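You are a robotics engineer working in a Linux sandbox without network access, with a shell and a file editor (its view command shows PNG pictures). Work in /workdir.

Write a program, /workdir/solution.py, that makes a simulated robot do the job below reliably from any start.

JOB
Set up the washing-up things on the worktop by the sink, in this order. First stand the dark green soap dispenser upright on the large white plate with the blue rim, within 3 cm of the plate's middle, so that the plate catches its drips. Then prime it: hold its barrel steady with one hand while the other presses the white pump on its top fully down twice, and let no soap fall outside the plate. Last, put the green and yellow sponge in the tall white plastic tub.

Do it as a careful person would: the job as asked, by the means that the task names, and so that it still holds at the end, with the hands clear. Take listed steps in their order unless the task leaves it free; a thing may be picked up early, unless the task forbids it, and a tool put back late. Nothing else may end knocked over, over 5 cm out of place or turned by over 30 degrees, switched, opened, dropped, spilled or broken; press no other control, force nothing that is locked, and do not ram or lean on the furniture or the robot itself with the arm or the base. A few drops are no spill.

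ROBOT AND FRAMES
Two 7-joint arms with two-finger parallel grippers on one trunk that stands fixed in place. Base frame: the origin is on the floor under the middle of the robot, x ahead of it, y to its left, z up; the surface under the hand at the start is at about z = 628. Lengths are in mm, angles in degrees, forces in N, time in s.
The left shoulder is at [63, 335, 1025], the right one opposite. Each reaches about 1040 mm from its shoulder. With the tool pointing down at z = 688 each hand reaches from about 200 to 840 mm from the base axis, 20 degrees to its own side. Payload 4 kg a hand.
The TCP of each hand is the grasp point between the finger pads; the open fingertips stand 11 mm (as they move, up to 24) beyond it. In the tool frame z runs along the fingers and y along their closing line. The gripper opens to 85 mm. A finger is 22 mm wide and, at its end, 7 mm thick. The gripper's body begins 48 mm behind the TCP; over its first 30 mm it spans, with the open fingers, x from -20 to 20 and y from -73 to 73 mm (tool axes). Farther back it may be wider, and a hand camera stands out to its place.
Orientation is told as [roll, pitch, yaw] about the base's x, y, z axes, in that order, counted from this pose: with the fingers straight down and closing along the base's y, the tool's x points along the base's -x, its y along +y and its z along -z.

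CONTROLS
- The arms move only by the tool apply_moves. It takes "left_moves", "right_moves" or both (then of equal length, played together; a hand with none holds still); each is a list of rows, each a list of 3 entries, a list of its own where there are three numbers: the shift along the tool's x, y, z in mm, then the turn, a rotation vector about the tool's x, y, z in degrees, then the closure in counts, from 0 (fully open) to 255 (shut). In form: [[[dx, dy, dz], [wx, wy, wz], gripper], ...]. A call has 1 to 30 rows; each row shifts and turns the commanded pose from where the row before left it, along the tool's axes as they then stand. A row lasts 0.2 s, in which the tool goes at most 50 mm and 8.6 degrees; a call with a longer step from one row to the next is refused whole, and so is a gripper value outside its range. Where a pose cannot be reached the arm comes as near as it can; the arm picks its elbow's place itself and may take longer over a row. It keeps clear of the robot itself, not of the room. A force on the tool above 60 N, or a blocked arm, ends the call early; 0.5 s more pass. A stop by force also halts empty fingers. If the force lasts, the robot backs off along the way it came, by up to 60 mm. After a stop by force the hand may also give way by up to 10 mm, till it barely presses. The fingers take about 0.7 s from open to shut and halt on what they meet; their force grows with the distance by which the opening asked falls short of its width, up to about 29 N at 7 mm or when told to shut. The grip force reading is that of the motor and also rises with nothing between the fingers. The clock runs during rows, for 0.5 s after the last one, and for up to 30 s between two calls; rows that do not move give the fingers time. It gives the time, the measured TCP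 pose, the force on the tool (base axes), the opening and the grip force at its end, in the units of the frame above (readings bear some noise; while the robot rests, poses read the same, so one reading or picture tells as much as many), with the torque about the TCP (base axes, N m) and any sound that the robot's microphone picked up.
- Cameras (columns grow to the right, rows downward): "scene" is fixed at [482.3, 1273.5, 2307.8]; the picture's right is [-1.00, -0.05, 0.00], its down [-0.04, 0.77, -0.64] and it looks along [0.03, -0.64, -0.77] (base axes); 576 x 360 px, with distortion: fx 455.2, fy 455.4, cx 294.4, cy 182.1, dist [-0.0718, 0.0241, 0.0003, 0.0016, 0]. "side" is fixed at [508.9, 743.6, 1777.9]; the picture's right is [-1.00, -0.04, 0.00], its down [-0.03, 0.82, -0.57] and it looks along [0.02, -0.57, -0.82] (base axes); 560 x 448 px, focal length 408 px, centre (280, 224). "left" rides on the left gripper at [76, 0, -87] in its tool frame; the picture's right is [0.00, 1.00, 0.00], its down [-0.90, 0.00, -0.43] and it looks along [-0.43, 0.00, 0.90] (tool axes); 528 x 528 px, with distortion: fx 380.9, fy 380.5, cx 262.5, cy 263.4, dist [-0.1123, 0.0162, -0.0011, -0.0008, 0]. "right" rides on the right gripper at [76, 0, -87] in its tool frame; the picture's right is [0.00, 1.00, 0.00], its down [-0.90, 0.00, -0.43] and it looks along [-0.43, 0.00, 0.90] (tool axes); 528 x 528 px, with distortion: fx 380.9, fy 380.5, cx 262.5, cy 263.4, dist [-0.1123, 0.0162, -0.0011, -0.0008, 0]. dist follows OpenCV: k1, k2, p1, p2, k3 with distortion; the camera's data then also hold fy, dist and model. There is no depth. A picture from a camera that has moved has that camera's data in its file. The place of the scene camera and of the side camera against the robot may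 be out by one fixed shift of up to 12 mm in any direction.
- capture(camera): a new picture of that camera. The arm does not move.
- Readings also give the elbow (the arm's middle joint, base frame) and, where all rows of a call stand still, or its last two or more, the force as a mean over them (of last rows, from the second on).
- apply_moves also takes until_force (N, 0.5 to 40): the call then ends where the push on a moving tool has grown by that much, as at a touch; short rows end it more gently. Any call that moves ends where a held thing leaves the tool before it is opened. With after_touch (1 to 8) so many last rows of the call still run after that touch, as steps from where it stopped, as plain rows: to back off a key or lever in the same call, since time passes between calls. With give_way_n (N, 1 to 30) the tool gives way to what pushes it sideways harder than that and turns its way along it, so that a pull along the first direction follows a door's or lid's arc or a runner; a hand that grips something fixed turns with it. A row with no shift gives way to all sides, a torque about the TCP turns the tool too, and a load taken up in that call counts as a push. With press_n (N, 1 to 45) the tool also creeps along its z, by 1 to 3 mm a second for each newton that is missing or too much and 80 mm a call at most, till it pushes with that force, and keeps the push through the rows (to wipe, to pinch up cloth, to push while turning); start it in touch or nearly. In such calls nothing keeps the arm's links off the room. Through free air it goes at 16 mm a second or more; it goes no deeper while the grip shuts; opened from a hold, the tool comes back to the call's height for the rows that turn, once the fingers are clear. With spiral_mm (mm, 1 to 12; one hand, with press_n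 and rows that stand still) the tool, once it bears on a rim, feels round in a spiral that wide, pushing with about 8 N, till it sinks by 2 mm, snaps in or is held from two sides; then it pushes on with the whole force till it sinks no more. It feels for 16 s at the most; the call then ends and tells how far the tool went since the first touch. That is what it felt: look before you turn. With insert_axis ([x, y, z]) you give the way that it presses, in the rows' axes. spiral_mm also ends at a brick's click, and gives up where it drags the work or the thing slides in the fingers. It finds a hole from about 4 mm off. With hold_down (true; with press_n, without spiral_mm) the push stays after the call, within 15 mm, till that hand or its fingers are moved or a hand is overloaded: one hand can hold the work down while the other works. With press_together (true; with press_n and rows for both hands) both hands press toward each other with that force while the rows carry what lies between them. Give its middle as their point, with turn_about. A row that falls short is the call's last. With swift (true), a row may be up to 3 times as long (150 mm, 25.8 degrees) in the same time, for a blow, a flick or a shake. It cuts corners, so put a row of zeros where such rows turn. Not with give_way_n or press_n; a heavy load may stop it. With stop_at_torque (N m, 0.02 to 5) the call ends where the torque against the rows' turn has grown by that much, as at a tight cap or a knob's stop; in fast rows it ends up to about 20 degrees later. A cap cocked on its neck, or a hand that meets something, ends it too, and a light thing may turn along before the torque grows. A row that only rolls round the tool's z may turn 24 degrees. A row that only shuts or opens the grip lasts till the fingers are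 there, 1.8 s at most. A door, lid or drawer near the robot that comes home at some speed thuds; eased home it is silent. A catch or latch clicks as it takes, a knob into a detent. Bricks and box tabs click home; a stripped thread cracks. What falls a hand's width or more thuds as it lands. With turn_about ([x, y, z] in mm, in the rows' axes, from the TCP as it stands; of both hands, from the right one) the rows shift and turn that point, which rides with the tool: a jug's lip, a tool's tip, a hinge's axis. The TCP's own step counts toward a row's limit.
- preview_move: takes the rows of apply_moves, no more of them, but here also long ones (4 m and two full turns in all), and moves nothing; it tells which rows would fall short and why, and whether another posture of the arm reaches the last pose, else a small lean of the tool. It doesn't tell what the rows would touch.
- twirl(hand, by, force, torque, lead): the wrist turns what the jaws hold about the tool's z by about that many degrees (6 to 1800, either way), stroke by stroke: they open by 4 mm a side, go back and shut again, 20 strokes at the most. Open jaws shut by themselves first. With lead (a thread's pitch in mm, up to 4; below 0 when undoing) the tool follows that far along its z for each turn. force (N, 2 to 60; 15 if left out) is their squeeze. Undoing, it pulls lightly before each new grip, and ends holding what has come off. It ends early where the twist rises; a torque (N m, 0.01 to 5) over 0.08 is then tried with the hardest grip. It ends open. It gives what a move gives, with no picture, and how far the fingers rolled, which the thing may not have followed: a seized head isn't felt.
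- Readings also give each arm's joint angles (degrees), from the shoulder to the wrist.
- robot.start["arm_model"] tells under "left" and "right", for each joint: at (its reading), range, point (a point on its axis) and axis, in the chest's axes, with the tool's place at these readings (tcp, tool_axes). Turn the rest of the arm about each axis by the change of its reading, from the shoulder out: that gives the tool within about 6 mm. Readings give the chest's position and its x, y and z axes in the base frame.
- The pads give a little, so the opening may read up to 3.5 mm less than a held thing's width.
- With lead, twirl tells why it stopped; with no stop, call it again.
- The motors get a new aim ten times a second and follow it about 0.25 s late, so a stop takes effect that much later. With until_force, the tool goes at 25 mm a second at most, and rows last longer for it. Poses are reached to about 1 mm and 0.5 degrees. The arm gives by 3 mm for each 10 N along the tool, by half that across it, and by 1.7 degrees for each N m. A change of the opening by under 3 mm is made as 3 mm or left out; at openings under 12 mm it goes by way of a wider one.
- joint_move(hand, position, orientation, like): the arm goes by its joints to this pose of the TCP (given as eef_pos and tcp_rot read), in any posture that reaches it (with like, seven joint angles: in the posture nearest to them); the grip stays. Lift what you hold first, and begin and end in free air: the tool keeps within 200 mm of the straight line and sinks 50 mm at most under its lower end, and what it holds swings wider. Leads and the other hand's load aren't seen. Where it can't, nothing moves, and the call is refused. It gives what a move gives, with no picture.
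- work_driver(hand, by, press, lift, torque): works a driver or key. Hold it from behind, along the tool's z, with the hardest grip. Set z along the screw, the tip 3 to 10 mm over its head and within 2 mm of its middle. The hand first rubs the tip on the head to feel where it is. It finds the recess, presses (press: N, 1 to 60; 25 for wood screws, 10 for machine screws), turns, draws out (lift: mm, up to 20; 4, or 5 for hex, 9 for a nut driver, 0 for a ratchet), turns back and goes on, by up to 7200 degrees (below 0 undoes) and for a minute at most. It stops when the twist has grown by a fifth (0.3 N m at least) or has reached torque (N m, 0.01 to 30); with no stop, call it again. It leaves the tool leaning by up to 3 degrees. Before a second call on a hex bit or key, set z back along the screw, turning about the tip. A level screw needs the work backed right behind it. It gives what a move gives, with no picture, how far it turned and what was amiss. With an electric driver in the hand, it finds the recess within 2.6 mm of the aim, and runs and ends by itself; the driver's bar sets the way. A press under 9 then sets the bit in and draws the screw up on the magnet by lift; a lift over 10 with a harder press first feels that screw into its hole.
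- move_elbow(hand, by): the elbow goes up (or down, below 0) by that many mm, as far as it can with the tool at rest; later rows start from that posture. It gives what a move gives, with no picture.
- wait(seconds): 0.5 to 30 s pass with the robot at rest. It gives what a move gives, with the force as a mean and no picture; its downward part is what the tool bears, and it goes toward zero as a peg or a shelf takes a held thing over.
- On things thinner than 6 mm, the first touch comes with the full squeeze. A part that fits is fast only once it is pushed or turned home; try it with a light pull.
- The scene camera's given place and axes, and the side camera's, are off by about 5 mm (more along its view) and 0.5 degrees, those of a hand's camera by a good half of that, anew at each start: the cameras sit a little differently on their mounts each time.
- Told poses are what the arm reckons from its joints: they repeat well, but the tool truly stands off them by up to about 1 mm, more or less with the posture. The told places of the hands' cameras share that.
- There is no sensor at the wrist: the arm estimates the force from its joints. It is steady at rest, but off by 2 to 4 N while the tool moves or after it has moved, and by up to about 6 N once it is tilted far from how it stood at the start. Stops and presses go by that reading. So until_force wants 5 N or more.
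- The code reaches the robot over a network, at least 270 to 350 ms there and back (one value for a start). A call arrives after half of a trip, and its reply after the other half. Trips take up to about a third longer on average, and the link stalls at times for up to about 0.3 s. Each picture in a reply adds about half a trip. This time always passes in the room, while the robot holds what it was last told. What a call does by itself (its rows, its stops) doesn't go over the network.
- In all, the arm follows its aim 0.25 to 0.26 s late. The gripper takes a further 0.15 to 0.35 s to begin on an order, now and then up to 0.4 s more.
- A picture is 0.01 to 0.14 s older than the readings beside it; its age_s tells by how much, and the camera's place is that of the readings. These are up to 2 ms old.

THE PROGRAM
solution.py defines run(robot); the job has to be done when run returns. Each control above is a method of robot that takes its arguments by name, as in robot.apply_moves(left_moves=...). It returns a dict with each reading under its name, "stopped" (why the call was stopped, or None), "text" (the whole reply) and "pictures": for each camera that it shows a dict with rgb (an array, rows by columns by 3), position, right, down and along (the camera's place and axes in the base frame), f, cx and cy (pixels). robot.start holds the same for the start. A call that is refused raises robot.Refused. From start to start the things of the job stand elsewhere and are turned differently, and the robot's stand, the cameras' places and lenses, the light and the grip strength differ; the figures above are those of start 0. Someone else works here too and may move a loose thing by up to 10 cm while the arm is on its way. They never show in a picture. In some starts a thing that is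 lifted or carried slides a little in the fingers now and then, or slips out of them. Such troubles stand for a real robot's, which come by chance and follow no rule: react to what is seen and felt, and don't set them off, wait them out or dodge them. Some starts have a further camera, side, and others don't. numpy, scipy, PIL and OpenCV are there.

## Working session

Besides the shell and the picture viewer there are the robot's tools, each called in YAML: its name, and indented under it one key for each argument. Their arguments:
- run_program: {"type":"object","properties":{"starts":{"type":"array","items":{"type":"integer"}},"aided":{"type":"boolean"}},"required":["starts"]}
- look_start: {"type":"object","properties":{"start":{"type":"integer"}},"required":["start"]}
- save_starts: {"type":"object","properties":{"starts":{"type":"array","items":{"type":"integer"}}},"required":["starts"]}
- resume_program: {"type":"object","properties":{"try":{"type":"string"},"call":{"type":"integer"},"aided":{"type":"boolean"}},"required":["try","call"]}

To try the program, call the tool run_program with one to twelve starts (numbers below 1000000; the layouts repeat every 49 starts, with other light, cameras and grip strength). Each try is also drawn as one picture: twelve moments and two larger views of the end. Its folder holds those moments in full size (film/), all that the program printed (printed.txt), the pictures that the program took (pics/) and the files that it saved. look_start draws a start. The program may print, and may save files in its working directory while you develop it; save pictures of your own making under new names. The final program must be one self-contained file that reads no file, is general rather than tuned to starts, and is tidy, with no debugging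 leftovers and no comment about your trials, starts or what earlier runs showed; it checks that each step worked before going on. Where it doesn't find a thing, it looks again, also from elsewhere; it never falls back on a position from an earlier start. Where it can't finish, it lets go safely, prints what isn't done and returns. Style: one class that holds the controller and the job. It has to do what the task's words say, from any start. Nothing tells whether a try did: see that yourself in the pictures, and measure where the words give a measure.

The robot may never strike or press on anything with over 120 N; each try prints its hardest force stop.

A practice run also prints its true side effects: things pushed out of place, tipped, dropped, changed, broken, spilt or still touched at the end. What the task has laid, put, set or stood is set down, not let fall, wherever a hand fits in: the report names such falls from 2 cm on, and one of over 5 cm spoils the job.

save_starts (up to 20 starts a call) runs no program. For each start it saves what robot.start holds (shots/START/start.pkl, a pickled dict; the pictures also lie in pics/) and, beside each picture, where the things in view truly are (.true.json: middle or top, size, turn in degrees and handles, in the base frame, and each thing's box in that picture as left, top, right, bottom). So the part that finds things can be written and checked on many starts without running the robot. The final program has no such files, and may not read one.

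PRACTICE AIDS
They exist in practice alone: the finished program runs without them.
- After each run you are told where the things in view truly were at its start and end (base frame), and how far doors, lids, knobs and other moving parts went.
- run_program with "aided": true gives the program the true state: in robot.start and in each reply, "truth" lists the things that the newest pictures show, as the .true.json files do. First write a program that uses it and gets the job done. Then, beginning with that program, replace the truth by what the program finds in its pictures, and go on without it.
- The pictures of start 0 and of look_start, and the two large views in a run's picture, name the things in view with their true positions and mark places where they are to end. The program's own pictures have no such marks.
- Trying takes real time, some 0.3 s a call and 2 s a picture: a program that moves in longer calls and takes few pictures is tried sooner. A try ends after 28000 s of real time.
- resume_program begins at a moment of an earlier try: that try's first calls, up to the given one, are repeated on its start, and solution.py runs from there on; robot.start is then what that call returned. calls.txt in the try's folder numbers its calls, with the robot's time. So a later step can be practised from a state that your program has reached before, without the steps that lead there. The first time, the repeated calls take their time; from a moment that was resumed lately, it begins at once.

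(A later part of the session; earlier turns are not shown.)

```bash
cd /workdir && ls && wc -l src/*.py && ls runs | tail -20 && cat tools/tr.sh tools/build.sh
```

```text
out
pics
runs
shots
solution.py
src
start0
tools
   99 src/00_head.py
  140 src/10_kin.py
  121 src/20_room.py
  207 src/30_move.py
  164 src/40_see.py
  121 src/45_find.py
  421 src/50_job.py
 1273 total
007_start46
007_start5
007_start67
007_start89
007_start9
008_start2
008_start21
008_start5
009_start2
009_start21
009_start5
010_start0
010_start12
010_start8
011_start107
011_start113
011_start119
011_start135
011_start144
011_start147
#!/bin/bash
# trace without travel lines, from a time on
awk -v t=${2:-0} '($1+0>=t && $1+0>0){on=1} on' /workdir/runs/$1/trace.txt | grep -v "travel" | sed -E 's/ q \[[^]]*\]//; s/ +/ /g; s/\[ /[/g; s/ \]/]/g; s/np.float64//g; s/array//g' | cut -c1-${3:-170}
#!/bin/bash
cd /workdir; cat src/*.py $1 > ${2:-solution.py}
```

```bash
cd /workdir && cat src/00_head.py src/10_kin.py src/20_room.py
```

```text
"""Sets up the washing-up things: dispenser on the plate, two pump strokes, sponge in the tub.

Lengths are in mm and angles in degrees, in the robot's base frame. A hand's pose is five numbers:
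x, y, z of the TCP, the heading of the side that carries the camera, and the lean of the fingers
from straight down toward that heading. The closing line thus always lies level.
"""
import itertools

import cv2
import numpy as np
from scipy import ndimage, optimize
from scipy.spatial.transform import Rotation

HANDS = ("left", "right")
OPEN = 85.0
CAMERA = (76, 0, -87)

# The things. Outlines are (radius, height over the foot).
WORKTOP = 810.0
BARREL = ((36, 0), (38, 3), (38, 86), (15, 110))
COLLAR = ((13.8, 108), (13.8, 122))
STEM = ((5, 123), (5, 149))
HEAD = ((14.4, 149.5), (14.4, 160))
NOZZLE_LENGTH, NOZZLE_HEIGHT, NOZZLE_RADIUS, STROKE = 65.0, 153.5, 4.2, 14.0
PLATE_RADIUS, PLATE_HEIGHT, PLATE_FLOOR = 110.0, 27.0, 8.0
TUB, TUB_FLOOR = ((47.5, 0), (57.5, 130)), 5.0
GLASS = ((31, 0), (41, 118))
BOWL = ((25, 0), (48, 25), (58, 56))
SPONGE = np.array([93.0, 62.5, 32.0])
VESSELS = {"plate": (((55, 0), (PLATE_RADIUS, PLATE_HEIGHT - 2), (PLATE_RADIUS, PLATE_HEIGHT)), "china"),
           "tub": (TUB, "white"), "glass": (GLASS, "glass"), "bowl": (BOWL, "china")}

# The robot's own column, and the space that the hands keep out of until they have seen what is in it.
TRUNK = (-70, 0, 90, 0, 1750)
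UNSEEN = (((150, -1500, 0), (1500, 1500, WORKTOP + 165)), ((640, -1500, 0), (1500, 1500, 2000)))

# The kitchen's fixtures, measured from the point of the worktop's front edge that is in line with
# the sink's left side. Boxes are two corners; posts are x, y, radius, foot, top.
BOXES = (((-30, 0, -810), (700, 1500, 0)), ((-30, -1500, -810), (700, 0, 4)),
         ((577, -1500, 0), (700, 1500, 112)), ((624, -1500, 0), (900, 1500, 900)), ((380, 665, 0), (700, 1500, 260)))
POSTS = ((499, -421, 25, 0, 15), (499, -421, 19, 0, 100), (499, -421, 14, 0, 400),
         (524, -459, 25, 50, 190), (459, -452, 22, 330, 440), (419, -482, 22, 360, 450),
         (379, -514, 22, 340, 440), (341, -544, 22, 290, 400))
BAGS = ((494, 6, 63, 230, 650), (494, -54, 63, 230, 650), (494, -4, 40, 199, 230), (494, -44, 40, 199, 230),
        (493, -180, 62, 255, 630), (493, -224, 62, 255, 630), (493, -184, 38, 226, 255), (493, -220, 38, 226, 255))
BASIN = ((90, -800), (462, -29))
LEDGE = 4.0
WORK_AREA, LEDGE_AREA = ((0, 0), (570, 630)), ((450, -420), (570, 0))

# Where the hands look from at first, measured likewise, as poses.
LOOKOUTS = (("left", (170, 460, 380, 0, 28)), ("left", (240, 240, 290, 0, 50)),
            ("right", (300, -260, 230, 0, 64)), ("right", (290, -40, 230, 10, 64)))
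# Where they search for a lost thing: hand, place and slant of the view.
SEARCH = (("left", (230, 200), 10), ("left", (230, 450), 10), ("left", (420, 180), 35), ("right", (470, -60), 50),
          ("right", (480, -280), 50), ("left", (420, 430), 35))
# Side grips on the barrel as lean, height over the foot and how much they are disliked.
BARREL_GRIPS = ((80, 68, 0), (70, 64, 15), (87, 78, 25), (60, 62, 60))
STAND_OFF = 75.0
# Grips on the lying sponge as lean and the further lean that stands it up, and how far it is squeezed.
SPONGE_GRIPS = ((-20, 90), (-38, 90), (48, -90))
SQUEEZE = 12.5
MOST_SETBACKS = 3

# Pictures are redrawn for this pinhole camera. MOUNTS are the shifts that a hand's camera may have
# against its told place, and PAD_EDGES the edges of an open finger that show which it is.
PICTURE = 600
PINHOLE = np.array([[380, 0, PICTURE / 2], [0, 380, PICTURE / 2], [0, 0, 1.0]])
MOUNTS = np.array(list(itertools.product(np.arange(-7, 7.1, 0.5), repeat=3)))
PAD_EDGES = (((11, 49.5, -24), (11, 48.9, 6)), ((11, 43.9, -24), (11, 43.9, 6)),
             ((11, 44.5, 8.2), (11, 48.5, 8.2)), ((11, 44.5, -26.5), (11, 48.5, -26.5)),
             ((-11, 42.6, -24), (-11, 42.6, 7)), ((-6, 42.6, 11), (6, 42.6, 11)))


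class Setback(Exception):
    """A step did not go as planned."""


class WashingUp:
    """The controller and the job."""

    def __init__(self, robot):
        self.robot = robot
        self.state = robot.start
        self.random = np.random.default_rng(0)
        self.arms = {hand: self.read_arm(hand) for hand in HANDS}
        self.asked_gap = {hand: OPEN for hand in HANDS}
        self.mount_score = {hand: -1e-6 * np.linalg.norm(MOUNTS, axis=1) for hand in HANDS}
        self.corner = None
        self.bags = []
        self.things = {}
        self.last_view = {}
        self.clutter = None
        self.held = {}
        self.fetched = False
        self.on_plate = False
        self.strokes = 0
        self.stowed = False
        self.setbacks = 0

    # ------------------------------------------------------------------ poses and kinematics

    @staticmethod
    def level(heading):
        """The level unit vector with this heading."""
        angle = np.radians(heading)
        return np.stack([np.cos(angle), np.sin(angle), np.zeros_like(angle)], -1)

    @staticmethod
    def wrap(angle):
        return (angle + 180) % 360 - 180

    @classmethod
    def axes(cls, pose):
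        """The tool's axes, as columns, for poses."""
        ahead, lean = cls.level(pose[..., 3]), np.radians(pose[..., 4:5])
        x = ahead * np.cos(lean) + np.array([0, 0, 1]) * np.sin(lean)
        z = ahead * np.sin(lean) - np.array([0, 0, 1]) * np.cos(lean)
        return np.stack([x, np.cross(z, x), z], -1)

    @classmethod
    def shifted(cls, pose, ahead=0.0, aside=0.0, up=0.0, turn=0.0):
        """Poses moved along their heading, to the left of it and upward, then turned about the vertical."""
        moved = np.array(pose, float)
        moved[..., :3] += cls.level(moved[..., 3]) * np.asarray(ahead)[..., None]
        moved[..., :3] += cls.level(moved[..., 3] + 90) * np.asarray(aside)[..., None]
        moved[..., 2] += up
        moved[..., 3] += turn
        return moved

    @staticmethod
    def spread(corners, steps):
        """Evenly spaced points along straight legs between the corners (second axis from the end)."""
        share = np.arange(1, steps + 1)[:, None] / steps
        legs = corners[..., :-1, None, :] * (1 - share) + corners[..., 1:, None, :] * share
        return np.concatenate([corners[..., :1, :], legs.reshape(*corners.shape[:-2], -1, corners.shape[-1])], -2)

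    @staticmethod
    def choices(*options):
        """Every combination of the options, as one array for each option."""
        return np.array(list(itertools.product(*options)), float).T

    def tool(self, hand):
        """The measured place and axes of a tool."""
        turn = Rotation.from_euler("xyz", self.state[f"{hand}_tcp_rot"], degrees=True).as_matrix()
        return np.array(self.state[f"{hand}_eef_pos"], float), turn @ np.diag([-1.0, 1, -1])

    def pose(self, hand):
        place, axes = self.tool(hand)
        heading = np.degrees(np.arctan2(axes[0, 1], -axes[1, 1]))
        return np.array([*place, heading, np.degrees(np.arctan2(axes[2, 0], -axes[2, 2]))])

    def joints(self, hand):
        return np.array(self.state[f"{hand}_joint angles"], float)

    def gap(self, hand):
        return min(self.state[f"{hand}_finger_gap"], OPEN)

    def read_arm(self, hand):
        """An arm's model in the base frame, restated for all joints at zero."""
        model, chest = self.state["arm_model"][hand], np.array(self.state["chest axes"]).T
        origin, direction = np.array(self.state["chest position"]), np.array(model["axis"]) @ chest.T
        arm = {"point": np.array(model["point"]) @ chest.T + origin, "tcp": chest @ model["tcp"] + origin,
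               "axis": direction / np.linalg.norm(direction, axis=1, keepdims=True),
               "axes": Rotation.from_matrix(chest @ np.array(model["tool_axes"]).T).as_matrix(),
               "range": np.array(model["range"])}
        arm["tcp"], arm["axes"], arm["point"], arm["axis"] = self.forward(arm, -np.array(model["at"]))
        return arm

    @staticmethod
    def forward(arm, joints):
        """The tool's place and axes and each joint's point and axis, for any stack of postures."""
        turn = np.broadcast_to(np.eye(3), joints.shape[:-1] + (3, 3))
        shift, points, directions = np.zeros(joints.shape[:-1] + (3,)), [], []
        for point, axis, angle in zip(arm["point"], arm["axis"], np.moveaxis(np.radians(joints), -1, 0)):
            points.append(turn @ point + shift)
            directions.append(turn @ axis)
            skew, angle = np.cross(np.eye(3), axis), np.asarray(angle)[..., None, None]
            turn = turn @ (np.eye(3) + np.sin(angle) * skew + (1 - np.cos(angle)) * (skew @ skew))
            shift = points[-1] - turn @ point
        return turn @ arm["tcp"] + shift, turn @ arm["axes"], np.stack(points, -2), np.stack(directions, -2)

    def settle(self, hand, joints, pose, rounds):
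        """Brings postures to poses with the least joint motion, as the arm does. Also gives the miss."""
        wanted = self.axes(pose)
        for left in range(rounds, -1, -1):
            place, axes, points, directions = self.forward(self.arms[hand], joints)
            miss = np.concatenate([pose[..., :3] - place, 150 * np.cross(axes, wanted, axis=-2).sum(-1)], -1)
            if not left:
                return joints, np.linalg.norm(miss, axis=-1)
            effect = np.concatenate([np.cross(directions, place[..., None, :] - points), 300 * directions], -1)
            pull = np.linalg.solve(np.swapaxes(effect, -1, -2) @ effect + 60 * np.eye(6), miss[..., None])
            step = np.degrees(effect @ pull)[..., 0]
            joints = joints + step / np.maximum(1, np.abs(step).max(-1, keepdims=True) / 25)

    def posture(self, hand, pose, swivel, flipped):
        """The joints for poses, with the elbow swung outward by swivel and the wrist either way round."""
        arm, axes = self.arms[hand], self.axes(pose)
        shoulder, elbow, wrist = arm["point"][[1, 3, 5]]
        upper, fore = np.linalg.norm(elbow - shoulder), np.linalg.norm(wrist - elbow)
        line = pose[..., :3] - axes[..., 2] * np.linalg.norm(arm["tcp"] - wrist) - shoulder
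        span = np.linalg.norm(line, axis=-1, keepdims=True)
        line, span = line / span, np.clip(span, upper - fore + 1, upper + fore - 1)
        side = np.cross([0, 0, 1], line)
        side /= np.linalg.norm(side, axis=-1, keepdims=True)
        swing = np.radians(np.asarray(swivel) * np.sign(shoulder[1]))[..., None]
        bulge = np.cross(line, side) * np.cos(swing) + side * np.sin(swing)
        along = (span ** 2 + upper ** 2 - fore ** 2) / (2 * span)
        first = (line * along + bulge * np.sqrt(upper ** 2 - along ** 2)) / upper
        second, hinge = (line * span - first * upper) / fore, np.cross(bulge, line)

        def ball_joint(turn, other_way):
            middle = np.arccos(np.clip(turn[..., 2, 2], -1, 1))
            outer = np.arctan2(turn[..., 1, 2], turn[..., 0, 2]), np.arctan2(turn[..., 2, 1], -turn[..., 2, 0])
            angles = np.degrees(np.stack([outer[0], middle, outer[1]], -1))
            return np.where(other_way(angles)[..., None], self.wrap(angles * [1, -1, 1] + [180, 0, 180]), angles)

        links = [np.stack([np.cross(hinge, link), hinge, link], -1) for link in (first, second)]
        joints = np.concatenate([
            ball_joint(links[0], lambda angles: np.abs(angles[..., 2]) > 110),
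            np.degrees(np.arccos(np.sum(first * second, -1, keepdims=True))),
            ball_joint(np.swapaxes(links[1], -1, -2) @ axes @ arm["axes"].T,
                       lambda angles: (np.abs(angles[..., 0]) > 90) != flipped)], -1)
        return self.settle(hand, joints * np.sign(arm["axis"].sum(1)), pose, 3)[0]

    def follow(self, hand, joints, path):
        """The postures that the arm goes through along paths, and how far each is from being workable."""
        postures, misses = [], []
        for pose in np.moveaxis(path, -2, 0):
            joints, miss = self.settle(hand, joints, pose, 3)
            postures.append(joints)
            misses.append(miss)
        postures = np.stack(postures, -2)
        return postures, np.maximum(np.stack(misses, -1) - 1, 0) + np.maximum(3 - self.slack(hand, postures), 0)

    def slack(self, hand, joints):
        """How far postures are from the nearest joint limit."""
        low, high = self.arms[hand]["range"].T
        return np.minimum(joints - low, high - joints).min(-1)

    # ------------------------------------------------------------------ keeping clear

    @staticmethod
    def fingertip(gap):
        """How far the fingertips stand beyond the TCP."""
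        return 24 - 13 * (gap / OPEN) ** 2.7

    @classmethod
    def hand_balls(cls, gap):
        """The gripper, its camera and the wrist as balls (x, y, z, radius) in the tool frame."""
        tip = cls.fingertip(gap)
        knuckle, crank = np.array([gap / 2 + 21.5, tip - 49]), np.array([57 + gap / 14, -68 - gap / 6])
        balls = [(0, 0, -64, 18), (0, 0, -122, 42), (0, 0, -160, 42), (0, 0, -205, 45), (0, 0, -255, 48),
                 (0, 0, -309, 56), (84, 0, -97, 21), (56, 0, -114, 10), (62, 0, -155, 21)]
        for side in (-1, 1):
            balls += [(x, side * (gap / 2 + 6.5), tip - back, 7) for x in (-5, 5) for back in (6, 18, 30)]
            balls += [(x, *(knuckle + (crank - knuckle) * share) * [side, 1], 11.5)
                      for x in (-6, 6) for share in (0, 0.33, 0.67, 1)]
            balls += [(0, side * 24, -72, 21), (62, side * 30, -155, 21)]
            balls += [(-42, side * 9, z, 18) for z in (-92, -107)]
        return np.array(balls, float)

    @staticmethod
    def placed(balls, place, axes):
        """Balls given in the tool frame, in the base frame."""
        centres = place[..., None, :] + balls[..., :3] @ np.swapaxes(axes, -1, -2)
        return np.concatenate([centres, np.broadcast_to(balls[..., 3:], centres.shape[:-1] + (1,))], -1)

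    def arm_balls(self, hand, joints):
        points = self.forward(self.arms[hand], joints)[2]
        centres = self.spread(points[..., [1, 3, 5], :], 5)[..., 2:-1, :]
        return np.concatenate([centres, np.full(centres.shape[:-1] + (1,), 56.0)], -1)

    def hand_with_load(self, hand):
        """A hand as it is now and what it holds, as balls in the tool frame."""
        balls, (place, axes) = self.hand_balls(self.gap(hand)), self.tool(hand)
        if hand not in self.held:
            return balls
        return np.concatenate([balls, self.placed(self.balls_of(self.held[hand]["name"]), -place @ axes, axes.T)])

    def body(self, hand, joints):
        """The whole arm with its hand, as balls."""
        place, axes = self.forward(self.arms[hand], joints)[:2]
        return np.concatenate([self.placed(self.hand_balls(self.gap(hand)), place, axes), self.arm_balls(hand, joints)], -2)

    def balls_of(self, name):
        """The dispenser or the sponge as balls, where it was last seen."""
        thing = self.things[name]
        if name == "sponge":
            centres = self.choices(np.linspace(-37, 37, 6), (-22, 0, 22), (-7, 7)).T
            return self.placed(np.insert(centres, 3, 10, 1), thing["place"], thing["axes"])
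        balls = [(0, 0, 38, 38), (0, 0, 64, 38), (0, 0, 86, 29), (0, 0, 115, 16), (0, 0, 148, 16)]
        balls += [(along, 0, NOZZLE_HEIGHT, 6) for along in (25, 37, 49, 60)]
        balls += [(*(28 * self.level(heading)[:2]), 10, 11) for heading in np.arange(0, 360, 45.0)]
        return self.placed(np.array(balls, float), thing["place"], thing["axes"])

    def posts_of(self, name):
        """A thing as upright posts: x, y, radius, foot and top."""
        thing = self.things[name]
        x, y, foot = thing["place"]
        if name in VESSELS:
            radius, height = VESSELS[name][0][-1]
            return [(x, y, radius, foot, foot + height)]
        if name == "dispenser" and thing["axes"][2, 2] > 0.9:
            spout = thing["place"] + np.outer((25, 38, 50, 61), thing["axes"][:, 0])
            return ([(x, y, 38, foot, foot + 92), (x, y, 27, foot, foot + 104), (x, y, 15, foot, foot + 160)]
                    + [(*point[:2], 6, foot + 148, foot + 158) for point in spout])
        balls = self.balls_of(name)[:9] if name == "dispenser" else self.placed(
            np.insert(self.choices((-30, 0, 30), (-15, 15), (0,)).T, 3, 18, 1), thing["place"], thing["axes"])
        return [(x, y, radius, z - radius, z + radius) for x, y, z, radius in balls]

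    def obstacles(self, hand, without=()):
        """What a hand has to keep clear of: boxes, upright posts, the tub, and the other arm as balls.

        Things can be left out by name, and so can the "bags", the "worktop" and the other "arm".
        """
        other = HANDS[hand == "left"]
        room = {"boxes": list(UNSEEN), "posts": [TRUNK], "tubs": [],
                "balls": [] if "arm" in without else self.body(other, self.joints(other))}
        if self.corner is not None:
            room["boxes"] = [*np.add(BOXES[("worktop" in without):], (*self.corner, WORKTOP)), *UNSEEN[:self.clutter is None]]
            room["posts"] += [*np.add(POSTS, (*self.corner, 0, WORKTOP, WORKTOP)), *(self.clutter or ())]
            room["posts"] += [] if "bags" in without else self.bags
        for name in sorted(set(self.things) - set(without) - {self.held.get(hand, {}).get("name")}):
            if name == "tub":
                room["tubs"].append(self.things[name]["place"])
            else:
                room["posts"] += self.posts_of(name)
        return room

    @staticmethod
    def clearance(balls, room):
        """The least distance between any of the balls and the room."""
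        x, y, z, radius = np.moveaxis(balls.astype(np.float32), -1, 0)
        least = np.full(x.shape, 1000, np.float32)

        def listed(kind):
            return np.array(room.get(kind, ()), float).tolist()

        def outside(*gaps):
            inside = np.minimum(np.maximum.reduce(gaps), 0)
            return inside + np.sqrt(sum(np.maximum(gap, 0) ** 2 for gap in gaps))

        for low, high in listed("boxes"):
            least = np.minimum(least, outside(*(np.maximum(a - v, v - b) for v, a, b in zip((x, y, z), low, high))))
        for px, py, size, foot, top in listed("posts"):
            sideways = np.sqrt((x - px) ** 2 + (y - py) ** 2) - size
            least = np.minimum(least, outside(sideways, np.maximum(foot - z, z - top)))
        for px, py, foot in listed("tubs"):
            wall = np.interp(z - foot, *np.array(TUB).T[::-1]) - 1.5
            sideways = np.abs(np.sqrt((x - px) ** 2 + (y - py) ** 2) - wall) - 1.5
            least = np.minimum(least, outside(sideways, z - foot - TUB[-1][1]))
        low, high = ([bound(values) for values in (x, y, z)] for bound in (np.min, np.max))
        for px, py, pz, size in listed("balls"):
            if np.all(np.abs(np.clip((px, py, pz), low, high) - (px, py, pz)) < size + 110):
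                least = np.minimum(least, np.sqrt((x - px) ** 2 + (y - py) ** 2 + (z - pz) ** 2) - size - 6)
        return (least - radius).min(-1)

    def bag_push(self, balls):
        """How far balls come within a finger's width of the hanging bags, which swing aside when brushed."""
        return np.maximum(8 - self.clearance(balls, {"posts": self.bags}), 0)
```

```bash
cd /workdir && cat src/30_move.py
```

```text
    # ------------------------------------------------------------------ planning and moving

    def choose(self, hand, corners, shape, room, cost, wanted, least, after=None):
        """The best of candidate paths (a stack of lists of poses) for a hand whose shape is given as balls.

        Gives its cost, the posture to begin it in and its poses. The cost is infinite if the arm can follow
        no path that has the least clearance. The paths that suit the hand best are tried first.
        """
        paths = self.spread(corners, 4)
        shoulder, wrist = self.arms[hand]["point"][[1, 5]]
        span = np.linalg.norm(paths[..., :3] - 309.5 * self.axes(paths)[..., 2] - shoulder, axis=-1)
        cost = cost + 0.5 * np.maximum(span.max(-1) - 690, 0)
        near = (span.max(-1) < np.linalg.norm(wrist - shoulder) - 2) & (span.min(-1) > 255) & (cost < np.inf)
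        corners, paths, cost = corners[near], paths[near], cost[near]
        best = np.inf, None, None
        if near.any():
            balls = self.placed(shape, paths[..., :3], self.axes(paths))
            clear = self.clearance(balls, room).min(-1)
            cost = cost + 10 * np.maximum(wanted - clear, 0) ** 1.3 + 4 * self.bag_push(balls).max(-1)
            order = [index for index in np.argsort(cost) if clear[index] >= least][:400]
            for batch in (order[first:first + 50] for first in range(0, len(order), 50)):
                if cost[batch[0]] + 30 < best[0]:
                    postures, strain = self.strain(hand, corners[batch], room, after)
                    best = min(best, *zip(cost[batch] + strain, postures, corners[batch]), key=lambda plan: plan[0])
        return best

    def strain(self, hand, corners, room, after):
        """For each path, the best posture to begin it in and how awkward that is for the arm.

        A hand that holds something has to get there in one sweep from where it is, or from after: a pose and a posture.
        """
        after = (self.pose(hand), self.joints(hand)) if hand in self.held else after
        swivel, flipped = np.zeros((2, 1)) if after else self.choices((-25, 0, 25, 50), (0, 1))
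        first = np.repeat(corners[:, :1], len(swivel), 1)
        if after:
            lead = self.spread(np.stack(np.broadcast_arrays(after[0], first), -2), 16)
            begin = self.follow(hand, np.tile(after[1], (len(first), 1, 1)), lead)[0][..., -1, :]
        else:
            begin = self.posture(hand, first, swivel, flipped > 0)
        steps = max(4, int(np.abs(np.diff(corners[..., 3:], axis=1)).max(initial=0) / 12))
        postures, faults = self.follow(hand, begin, self.spread(corners, steps)[:, None])
        clear = self.clearance(self.arm_balls(hand, postures), room).min(-1)
        strain = (2 * np.maximum(20 - self.slack(hand, postures).min(-1), 0) + 0.1 * np.abs(swivel) + 15 * flipped
                  + 0.1 * np.abs(postures[..., 0, [2, 4]]).sum(-1) + 2 * np.maximum(40 - clear, 0)
                  + 0.5 * np.abs(np.diff(postures, axis=-2)).max((-1, -2), initial=0))
        strain[(faults.max(-1) > 0) | (clear < 8)] = np.inf
        return postures[np.arange(len(corners)), strain.argmin(1), 0], strain.min(1)

    @staticmethod
    def cheapest(plans, complaint):
        """The best of plans that each begin with their cost."""
        best = min(plans, key=lambda plan: plan[0], default=(np.inf,))
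        if best[0] == np.inf:
            raise Setback(complaint)
        return best

    def route(self, start, goal, scatter, judge):
        """The cheapest way found from start to goal, straight or by two corners.

        judge takes a stack of densely sampled ways and gives their costs and their faults.
        """
        straight = self.spread(np.array([start, goal]), 3)
        cost, fault = judge(self.spread(straight[None], 9))
        best, lowest, faulty = straight[[0, -1]], cost[0] + 200 * fault[0], fault[0]
        if lowest < 5:
            return best
        for attempt in range(4):
            middle, width = straight[1:3], np.array([scatter, scatter]) * (1 + attempt / 2)
            for _ in range(9):
                ways = np.repeat(straight[None], 70, 0)
                ways[:, 1:3] = middle + width * self.random.normal(size=(70, *width.shape))
                cost, fault = judge(self.spread(ways, 9))
                lengths = np.linalg.norm(np.diff(ways, axis=1) / np.maximum(scatter, 1), axis=-1).sum(1)
                cost = cost + 200 * fault + 5 * lengths - 5 * np.linalg.norm((goal - start) / np.maximum(scatter, 1))
                order = np.argsort(cost)
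                if cost[order[0]] < lowest:
                    best, lowest, faulty = ways[order[0]], cost[order[0]], fault[order[0]]
                middle, width = ways[order[:8], 1:3].mean(0), 0.4 * width + 0.6 * ways[order[:8], 1:3].std(0)
            if not faulty:
                return best
        raise Setback("no clear way for the arm")

    @staticmethod
    def crowding(clear, wanted):
        """Cost and fault of ways, from the clearance along them. A way's ends excuse what is next to them."""
        index = np.arange(clear.shape[-1])
        owed = np.minimum(clear[:, :1] + 3 * index, clear[:, -1:] + 3 * index[::-1]) - 2
        return (0.3 * np.maximum(np.minimum(owed, wanted) - clear, 0).sum(-1),
                np.maximum(np.minimum(owed, 0.3 * wanted) - clear, 0).sum(-1))

    def call(self, control, **arguments):
        """Works one of the robot's controls, keeps track of what the hands hold and tells why it was stopped."""
        try:
            self.state = getattr(self.robot, control)(**arguments)
        except self.robot.Refused as refusal:
            raise Setback(f"{control} was refused: {refusal}") from None
        for hand, hold in self.held.items():
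            place, axes = self.tool(hand)
            self.things[hold["name"]] = {"place": place + axes @ hold["offset"], "axes": axes @ hold["turn"]}
        return self.state["stopped"]

    def travel(self, hand, goal):
        """Takes an empty hand through free air into a posture."""
        room, start = self.obstacles(hand), self.joints(hand)
        if np.abs(goal - start).max() < 1:
            return

        def judge(ways):
            cost, fault = self.crowding(self.clearance(self.body(hand, ways), room), 45)
            return cost, fault + np.maximum(-self.slack(hand, ways)[:, 1:], 0).sum(-1)

        way = self.route(start, goal, np.array([15, 15, 15, 15, 20, 20, 25.0]), judge)
        for leg in zip(way, way[1:]):
            for joints in self.spread(np.array(leg), int(np.abs(leg[1] - leg[0]).max() / 70) + 1)[1:]:
                place, axes = self.forward(self.arms[hand], joints)[:2]
                angles = Rotation.from_matrix(axes @ np.diag([-1.0, 1, -1])).as_euler("xyz", degrees=True)
                stopped = self.call("joint_move", hand=hand, position=place.tolist(), orientation=angles.tolist(),
                                    like=joints.tolist())
                if stopped or np.linalg.norm(self.tool(hand)[0] - place) > 8:
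                    raise Setback(f"the {hand} arm did not get through ({stopped})")

    def go_to(self, hand, poses, cost):
        """Takes an empty hand to the best of the poses that it can reach with room to spare."""
        plan = self.choose(hand, poses[:, None], self.hand_with_load(hand), self.obstacles(hand), cost, 30, 10)
        self.travel(hand, self.cheapest([plan], f"no free place for the {hand} hand")[1])

    def counts(self, hand):
        return int(np.clip(round(np.interp(self.asked_gap[hand], (0, 24.8, 52, OPEN), (255, 180, 100, 0))), 0, 255))

    def rows(self, hand, path):
        """The rows that take a tool from where it is through poses."""
        (place, axes), rows = self.tool(hand), []
        for pose, turned in zip(path, self.axes(path)):
            turn = Rotation.from_matrix(axes.T @ turned).as_rotvec(degrees=True)
            rows.append([((pose[:3] - place) @ axes).tolist(), turn.tolist(), self.counts(hand)])
            place, axes = pose[:3], turned
        return {f"{hand}_moves": rows}

    def slide(self, hand, *corners, pace=20.0, **options):
        """Moves a tool in straight legs, pace mm a row. Tells whether an until_force touch ended it.

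        A loaded arm sags, so what is left of the way at its end is asked for once more.
        """
        way = np.array([self.pose(hand), *corners])
        way[1:, 3] += 360 * np.round((way[0, 3] - way[1, 3]) / 360)
        path = []
        for leg in zip(way, way[1:]):
            change = leg[1] - leg[0]
            steps = int(max(np.linalg.norm(change[:3]) / pace, np.abs(change[3:]).sum() / 4)) + 1
            path.extend(self.spread(np.array(leg), steps)[1:])
        for part in [*np.array_split(path, (len(path) + 29) // 30), way[-1:]]:
            stopped = self.call("apply_moves", **self.rows(hand, part), **options)
            if stopped and "as much as was asked" in stopped:
                return True
            place, axes = self.tool(hand)
            miss = np.linalg.norm(place - part[-1, :3])
            if stopped or miss > 22 or np.trace(axes.T @ self.axes(part[-1])) < 2.99:
                raise Setback(f"the {hand} hand did not get through ({stopped or 'it fell short'})")
            if miss < 3 and np.allclose(part[-1], way[-1]):
                break
        return False

    def nudge(self, hand, rise, pace):
        """Moves a tool's aim up or down, whatever holds the tool back."""
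        steps = int(np.ceil(abs(rise) / pace))
        row = [(self.tool(hand)[1][2] * rise / steps).tolist(), [0, 0, 0], self.counts(hand)]
        stopped = self.call("apply_moves", **{f"{hand}_moves": [row] * steps})
        if stopped:
            raise Setback(f"the {hand} hand was stopped ({stopped})")

    def set_gap(self, hand, gap):
        """Drives the fingers to an opening and gives the opening that they stop at."""
        self.asked_gap[hand] = gap
        self.call("apply_moves", **{f"{hand}_moves": [[[0, 0, 0], [0, 0, 0], self.counts(hand)]]})
        return self.gap(hand)

    def rate_ways(self, hand, ways):
        """Along ways that begin where the hand is: clearance, push on the bags, and how unworkable each way is."""
        room = self.obstacles(hand, without=["bags"])
        postures, faults = self.follow(hand, np.tile(self.joints(hand), (len(ways), 1)), ways)
        balls = np.concatenate([self.placed(self.hand_with_load(hand), ways[..., :3], self.axes(ways)),
                                self.arm_balls(hand, postures)], -2)
        return self.clearance(balls, room), self.bag_push(balls), faults[:, 1:].sum(-1)

    def carry(self, hand, goal):
        """Takes a held thing to a pose, as low as it can and over the worktop rather than the basin."""
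        start, basin = self.pose(hand), self.corner + np.array(BASIN)

        def judge(ways):
            clear, push, faults = self.rate_ways(hand, ways)
            cost, fault = self.crowding(clear, 24)
            steps = np.linalg.norm(np.diff(ways[..., :3], axis=1), axis=-1)
            exposed = np.all((ways[..., :2] > basin[0]) & (ways[..., :2] < basin[1]), -1) | (ways[..., 0] < self.corner[0] + 30)
            high = np.maximum(ways[..., 2] - max(start[2], goal[2]), 0)
            return cost + 0.2 * push.sum(-1) + (steps * (0.06 * exposed + 0.001 * high)[:, 1:]).sum(-1), fault + faults

        self.slide(hand, *self.route(start, goal, np.array([70, 70, 25, 20, 4.0]), judge))

    def back_off(self, hand):
        """Draws an empty hand straight out of wherever it is."""
        ahead, aside, up = self.choices((0, -40, -80), (-30, 0, 30), (0, 25, 70, 120))
        start = np.tile(self.pose(hand), (len(up), 1))
        ways = self.spread(np.stack([start, self.shifted(start, ahead, aside, up)], 1), 12)
        clear, push, faults = self.rate_ways(hand, ways)
        if clear[0, 0] < 20 or push[0, 0]:
            cost = 10 * np.maximum(clear[:, 0] - clear.min(1), 0) - np.minimum(clear[:, -1], 30) + push[:, -1] + 100 * faults
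            self.slide(hand, ways[np.argmin(cost + 0.05 * np.abs(aside) + 0.02 * (up - ahead)), -1], pace=12)
```

```bash
cd /workdir && cat src/40_see.py src/45_find.py
```

```text
    # ------------------------------------------------------------------ seeing

    def look(self, hand):
        self.last_view[hand] = self.view(hand, self.robot.capture(camera=hand)["pictures"][hand])
        return self.last_view[hand]

    def view(self, hand, picture):
        """A hand's picture freed of distortion, with each pixel rated from -1 to 1 for every colour."""
        lens = np.array([[picture["f"], 0, picture["cx"]], [0, picture.get("fy", picture["f"]), picture["cy"]], [0, 0, 1]])
        grid = cv2.initUndistortRectifyMap(lens, np.array(picture.get("dist", np.zeros(5))), None, PINHOLE,
                                           (PICTURE, PICTURE), cv2.CV_32FC1)
        rgb = cv2.GaussianBlur(cv2.remap(picture["rgb"].astype(np.float32), *grid, cv2.INTER_LINEAR), (0, 0), 0.7)
        view = {"hand": hand, "told": np.array(picture["position"], float), "tool": self.tool(hand)[1],
                "matrix": PINHOLE @ np.array([picture["right"], picture["down"], picture["along"]])}
        shade = np.log(rgb + 12)
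        if self.gap(hand) > OPEN - 1:
            self.calibrate(view, shade[..., 1])
        seen = cv2.remap(np.ones(picture["rgb"].shape[:2], np.uint8), *grid, cv2.INTER_NEAREST)
        view["seen"] = cv2.erode(seen, np.ones((5, 5))).astype(np.float32) * ~self.hidden(view)
        view.update({name: (2 * share - 1) * view["seen"] for name, share in self.colours(rgb, shade).items()})
        return view

    @staticmethod
    def colours(rgb, shade):
        def rising(values, low, high):
            return np.clip((values - low) / (high - low), 0, 1).astype(np.float32)

        def blurred(values, width):
            return cv2.GaussianBlur(values, (0, 0), width)

        red, light, blue = shade[..., 0] - shade[..., 1], rgb[..., 1], shade[..., 2] - shade[..., 1]
        yellow = rising(-blue - red, 0.3, 0.42) * rising(np.abs(red - 0.07), 0.19, 0.11) * rising(light, 55, 75)
        green = rising(-red, 0.12, 0.22) * rising(-blue, 0.08, 0.16) * rising(blue - red, -0.3, -0.15)
        wood = rising(red, 0.09, 0.2) * rising(rgb[..., 0] - light, 12, 22) * (1 - yellow)
        nearby = np.maximum(cv2.dilate(light, np.ones((7, 7))), 140)
        white = rising(light / nearby, 0.55, 0.75) * rising(np.abs(red), 0.16, 0.09) * rising(np.abs(blue), 0.24, 0.16)
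        rim, scourer = rising(blue - red, 0.12, 0.25) * rising(light, 55, 75), rising(-red, 0.3, 0.42) * rising(-blue, 0.1, 0.2)
        glow = (rgb[..., 0] / 255) ** 2.2 - (light / 255) ** 2.2
        usual = (cv2.blur(glow * wood, (151, 151)) + 1e-4) / (cv2.blur(wood, (151, 151)) + 1e-3)
        busy = blurred(np.sqrt((cv2.Sobel(shade, -1, 1, 0) ** 2 + cv2.Sobel(shade, -1, 0, 1) ** 2).sum(-1)), 1.5)
        glassy = np.maximum(rising(glow / usual, 0.6, 0.3), rising(busy, 0.5, 1.1)) * (1 - rising(blurred(rim + scourer, 4), 0.1, 0.4))
        return {"wood": wood, "white": white, "china": np.maximum(white, rim), "dark": 1 - np.maximum(white, rim),
                "sponge": np.maximum(green, yellow), "glass": glassy * (1 - blurred(white, 2)) + 0.5 * blurred(white, 2),
                "bottle": rising(-red, -0.06, 0.1) * rising(blue, 0.06, -0.02) * rising(light, 135, 105) * (1 - scourer)}

    def calibrate(self, view, shade):
        """Gathers evidence on how far a hand's camera sits from its told place, from the edges of the open pads."""
        hand, (place, axes) = view["hand"], self.tool(view["hand"])
        slopes = [cv2.Sobel(cv2.GaussianBlur(shade, (0, 0), 0.8), -1, *order) for order in ((1, 0), (0, 1))]
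        for edge in np.concatenate([np.array(PAD_EDGES) * [1, side, 1] for side in (-1, 1)]):
            points = place + self.spread(edge, int(np.linalg.norm(edge[1] - edge[0]) / 5) + 2) @ axes.T
            spots = (points - view["told"] - (MOUNTS @ axes.T)[:, None]) @ view["matrix"].T
            spots = (spots[..., :2] / spots[..., 2:]).astype(np.float32)
            along = (spots[:, -1] - spots[:, 0]).mean(0)
            across = (slopes[0] * along[1] - slopes[1] * along[0]) / np.linalg.norm(along)
            self.mount_score[hand] += np.sqrt(np.abs(cv2.remap(across, spots, None, cv2.INTER_LINEAR).mean(1))) * len(points)

    def eye(self, view):
        return view["told"] + view["tool"] @ MOUNTS[self.mount_score[view["hand"]].argmax()]

    def project(self, view, points):
        spots = (points - self.eye(view)) @ view["matrix"].T
        return spots[..., :2] / np.maximum(spots[..., 2:], 1)

    def sample(self, view, colour, points):
        spots = self.project(view, points)
        return ndimage.map_coordinates(view[colour], np.moveaxis(spots[..., ::-1], -1, 0), order=1)

    @staticmethod
    def rays(view, step):
        """The directions in which squares of step by step pixels look."""
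        pixels = np.broadcast_arrays(*np.meshgrid(*[np.arange((step - 1) / 2, PICTURE, step)] * 2), 1)
        rays = np.stack(pixels, -1) @ np.linalg.inv(view["matrix"]).T
        return rays / np.linalg.norm(rays, axis=-1, keepdims=True)

    def hidden(self, view):
        """The pixels that the robot's own hands and arms may cover."""
        rays = self.rays(view, 4)
        covered = np.zeros(rays.shape[:2], bool)
        for hand in HANDS:
            balls = self.placed(self.hand_balls(self.gap(hand)), *self.tool(hand))
            for *centre, radius in balls if hand == view["hand"] else [*balls, *self.arm_balls(hand, self.joints(hand))]:
                offset = centre - self.eye(view)
                if np.linalg.norm(offset) > radius + 30:
                    covered |= rays @ offset > np.sqrt(offset @ offset - (radius + 3) ** 2)
        return np.kron(covered, np.ones((4, 4), bool))

    @classmethod
    def turned(cls, outline):
        """Points on an upright body of revolution."""
        circle = cls.level(np.arange(0, 360, 10.0))
        return np.concatenate([circle * radius + [0, 0, height] for radius, height in outline])

    def paint(self, view, parts):
        """A patch of the picture in which each convex part is painted with its number, and where the patch lies."""
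        spots = [np.clip(self.project(view, points), -2000, 2000) for points, _ in parts]
        low = np.clip(np.concatenate(spots).min(0) - 9, 0, PICTURE).astype(int)
        high = np.clip(np.concatenate(spots).max(0) + 10, 0, PICTURE).astype(int)
        patch = np.zeros(np.maximum(high - low, 0)[::-1], np.uint8)
        for number, part in enumerate(spots if patch.size else (), 1):
            cv2.fillConvexPoly(patch, cv2.convexHull(np.round((part - low) * 16).astype(np.int32)), number, shift=4)
        return patch, (slice(low[1], high[1]), slice(low[0], high[0]))

    def match(self, views, parts):
        """How well convex parts, each with its colour, explain the views: 1 is perfect, 0 says nothing."""
        colours = sorted({colour for _, colour in parts} - {None, "background"})
        background = np.array([True] + [colour == "background" for _, colour in parts])
        agreed, seen, whole = np.zeros((3, 2, len(colours)))
        for view in views:
            patch, window = self.paint(view, parts)
            for index, colour in enumerate(colours if patch.any() else ()):
                inside = np.array([False] + [own == colour for _, own in parts], np.uint8)[patch]
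                around = cv2.dilate(inside, np.ones((3, 3)), iterations=7) * background[patch]
                for row, (mask, sign) in enumerate(((inside, 1), (around, -1))):
                    agreed[row, index] += sign * np.sum(view[colour][window] * mask)
                    seen[row, index] += np.sum(view["seen"][window] * mask)
                    whole[row, index] += np.count_nonzero(mask)
        return float(np.mean(agreed / (0.85 * seen + 0.15 * whole + 150)))

    def fit(self, views, model, seeds, steps):
        """The best match of a model and its parameters, climbing from the best seeds."""
        results, begun = [], []
        for _, best in sorted(((self.match(views, model(*seed)), tuple(seed)) for seed in seeds), reverse=True)[:12]:
            if len(begun) == 3 or any(np.all(np.abs(np.subtract(best, seed)) < 5 * np.array(steps)) for seed in begun):
                continue
            begun.append(best)
            for scale in (1, 0.4):
                simplex = best + np.vstack([np.zeros(len(steps)), np.diag(steps) * scale])
                found = optimize.minimize(lambda guess: -self.match(views, model(*guess)), best, method="Nelder-Mead",
                                          options={"initial_simplex": simplex, "xatol": 0.2, "fatol": 1e-3, "maxfev": 150})
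                best = found.x
            if np.all(np.abs(best - begun[-1])[:2] < 45):
                results.append((-found.fun, best))
        return max(results, key=lambda result: result[0], default=(0.0, None))

    def seeds(self, views, colour, region, height, radius):
        """Places in a region (two corners) around which the views mostly show a colour at some height."""
        x, y = self.choices(*(np.arange(low, high, np.clip(radius / 3, 12, 25)) for low, high in zip(*region)))
        points = np.stack([x, y, np.full(len(x), height)], -1)
        around = points[:, None] + 0.6 * radius * self.level(np.arange(0, 360, 45.0))
        rating = sum(self.sample(view, colour, around).mean(1) for view in views)
        return points[[index for index in np.argsort(-rating)[:250] if rating[index] > 0.1], :2]

    @staticmethod
    def masked(view, keep):
        return {key: layer * keep if np.shape(layer) == keep.shape else layer for key, layer in view.items()}

    def blank(self, views, names):
        """The views with these things, as far as they are known, taken out."""
        parts = [part for name in names if name in self.things for part in self.parts(name, self.things[name])]
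        views = list(views)
        for index, view in enumerate(views if parts else ()):
            patch, window = self.paint(view, parts)
            covered = np.zeros((PICTURE, PICTURE), np.uint8)
            covered[window] = patch
            views[index] = self.masked(view, cv2.dilate(covered, np.ones((7, 7))) == 0)
        return views

    def over_wood(self, view):
        """The pixels that have the wooden part of the worktop, or its upstand, behind them."""
        eye, rays = self.eye(view), self.rays(view, 1)
        spots = eye[:2] + rays[..., :2] * (eye[2] - WORKTOP) / np.maximum(-rays[..., 2:], 1e-3) - self.corner
        return np.all((spots > 4) & (spots < (720, WORK_AREA[1][1] + 50)), -1)

    # ------------------------------------------------------------------ finding things

    def find_corner(self, views):
        """Notes where the wood ends: at the worktop's front edge and at the sink's left side."""
        def edge(places, others, order):
            points = np.stack(np.broadcast_arrays(places[:, None], others, WORKTOP), -1)[..., order]
            wood = [sum(self.sample(view, "wood", points + side * np.eye(3)[order[0]]) for view in views) for side in (-4, 4)]
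            step = ndimage.gaussian_filter1d((np.clip(wood[1], -1, 1) - np.clip(wood[0], -1, 1)).mean(1), 3)
            return places[step.argmax()], step.max() > 0.8

        front, clear = edge(np.arange(100.0, 500), np.arange(-300.0, 500, 10), [0, 1, 2])
        side, also = edge(np.arange(-500.0, 350), front + np.arange(70.0, 450, 10), [1, 0, 2])
        if clear and also:
            self.corner = np.array([front, side])
            self.bags = list(np.add(BAGS, (front, side, 0, WORKTOP, WORKTOP)))
        return clear and also

    def ground(self, x, y):
        """The point of the worktop, the sink's ledge or the plate at which a thing would stand."""
        if "plate" in self.things and np.linalg.norm(self.things["plate"]["place"][:2] - (x, y)) < PLATE_RADIUS - 30:
            return np.array([x, y, WORKTOP + PLATE_FLOOR])
        return np.array([x, y, WORKTOP + LEDGE * np.clip((self.corner[1] - y + 30) / 20, 0, 1)])

    def parts(self, name, thing):
        """A thing's convex parts, each as points and a colour.

        The glass's middle, and the barrel's edges and lower part, take on the colour of what is around them.
        """
        if name in VESSELS:
            parts = [(self.turned(VESSELS[name][0]), VESSELS[name][1])]
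            parts += [(self.turned([(18, 12), (29, 112)]), None)] * (name == "glass")
        elif name == "sponge":
            parts = [(self.choices(*[(-0.5, 0.5)] * 3).T * SPONGE, "sponge")]
        else:
            tube = self.turned([(NOZZLE_RADIUS, 10), (NOZZLE_RADIUS, NOZZLE_LENGTH)])[::3, ::-1] + [0, 0, NOZZLE_HEIGHT]
            parts = [(self.turned(BARREL), None), (self.turned([(34, 55), (34, 85), (12, 110)]), "bottle"),
                     (self.turned(COLLAR), "bottle"), (self.turned(STEM), "white"), (self.turned(HEAD), "white"), (tube, "white")]
        return [(thing["place"] + points @ thing.get("axes", np.eye(3)).T, colour) for points, colour in parts]

    def find(self, name, views):
        """Looks for a thing in the views and notes where it is. Tells whether it was found."""
        if name in VESSELS:
            thing = self.find_vessel(name, views)
        else:
            thing = self.find_sponge(views) if name == "sponge" else self.find_dispenser(views)
        if thing:
            self.things[name] = thing
        return bool(thing)

    def find_vessel(self, name, views):
        def thing(x, y):
            return {"place": np.array([x, y, WORKTOP + LEDGE * (name == "bowl")])}

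        outline, colour = VESSELS[name]
        views = self.blank(views, {"plate", "dispenser", "sponge", *["tub"] * (name == "glass")} - {name})
        if name == "glass":
            views = [self.masked(view, self.over_wood(view)) for view in views]
        region = self.corner + np.array(LEDGE_AREA if name == "bowl" else WORK_AREA)
        seeds = self.seeds(views, colour, region, WORKTOP + outline[-1][1] / 3, outline[-1][0])
        score, best = self.fit(views, lambda x, y: self.parts(name, thing(x, y)), seeds, (10, 10))
        return score > (0.36 if name == "glass" else 0.55) and {**thing(*best), "score": score}

    def standing(self, x, y, nozzle=0.0):
        """A standing dispenser: its foot, and its axes along the nozzle, across and upward."""
        return {"place": self.ground(x, y), "axes": Rotation.from_euler("z", nozzle, degrees=True).as_matrix()}

    def find_on_plate(self, view):
        """The dispenser from above: a dark barrel on the white plate, crossed by the white pump."""
        def model(*guess):
            return [(points, "background" if colour == "white" else "dark")
                    for points, colour in self.parts("dispenser", self.standing(*guess))]

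        middle = self.things["plate"]["place"][:2]
        seeds = self.seeds([view], "dark", (middle - 45, middle + 45), WORKTOP + 80, 40)
        best = self.fit([view], lambda x, y: model(x, y)[:-1], seeds, (6, 6))[1]
        if best is None:
            return None
        score, best = self.fit([view], model, [(*best, nozzle) for nozzle in range(-180, 180, 6)], (2, 2, 6))
        return score > 0.5 and {**self.standing(*best), "score": score}

    def find_dispenser(self, views):
        thing = self.standing
        region = self.corner + np.array([(WORK_AREA[0][0], LEDGE_AREA[0][1]), WORK_AREA[1]])
        seeds = self.seeds(views, "bottle", region, WORKTOP + 85, 36)
        score, best = self.fit(views, lambda x, y: self.parts("dispenser", thing(x, y))[:-1], seeds, (8, 8))
        if score < 0.2:
            return None
        seeds = [(*best, nozzle) for nozzle in range(-180, 180, 6)]
        score, best = self.fit(views, lambda *guess: self.parts("dispenser", thing(*guess)), seeds, (2, 2, 6))
        return score > 0.3 and {**thing(*best), "score": score}

    def find_sponge(self, views):
        """The sponge, resting on any of its sides: its middle, and its axes along its length, width and thickness."""
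        def thing(x, y, heading):
            axes = np.insert(self.level(np.array([heading, heading + 90.0])), upward, (0, 0, 1), 0).T
            return {"place": self.ground(x, y) + (0, 0, SPONGE[upward] / 2), "axes": axes}

        views, fits = self.blank(views, ["dispenser"]), []
        for upward in (2, 1, 0):
            spots = self.seeds(views, "sponge", self.corner + np.array(WORK_AREA), WORKTOP + SPONGE[upward] / 2, 20)
            seeds = [(*spot, heading) for spot in spots for heading in (0, 45, 90, 135)]
            score, best = self.fit(views, lambda *guess: self.parts("sponge", thing(*guess)), seeds, (8, 8, 12))
            if score > 0.55:
                fits.append({**thing(*best), "score": score})
        return max(fits, key=lambda found: found["score"], default=None)

    def find_clutter(self, views):
        """Covers whatever else lies low on the worktop with posts."""
        x, y = self.choices(*(np.arange(low, high, 5.0) for low, high in zip(*(self.corner + np.array(WORK_AREA)))))
        points = np.stack([x, y, np.full(len(x), WORKTOP + 18)], -1)
        wood = np.array([self.sample(view, "wood", points) for view in self.blank(views, self.things)])
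        taken = (wood.min(0) < -0.5) & (wood.max(0) < 0.5) & (y > self.corner[1] + 15) & (x > self.corner[0] + 15)
        taken = ndimage.binary_opening(taken.reshape(len(set(x)), -1), np.ones((3, 3))).ravel()
        points, self.clutter = points[taken, :2], []
        while len(points) and len(self.clutter) < 30:
            near = np.linalg.norm(points[:, None] - points, axis=-1) < 24
            group = near[near.sum(1).argmax()]
            middle = points[group].mean(0)
            self.clutter.append((*middle, np.linalg.norm(points[group] - middle, axis=1).max() + 4, WORKTOP, WORKTOP + 40))
            points = points[~group]
```

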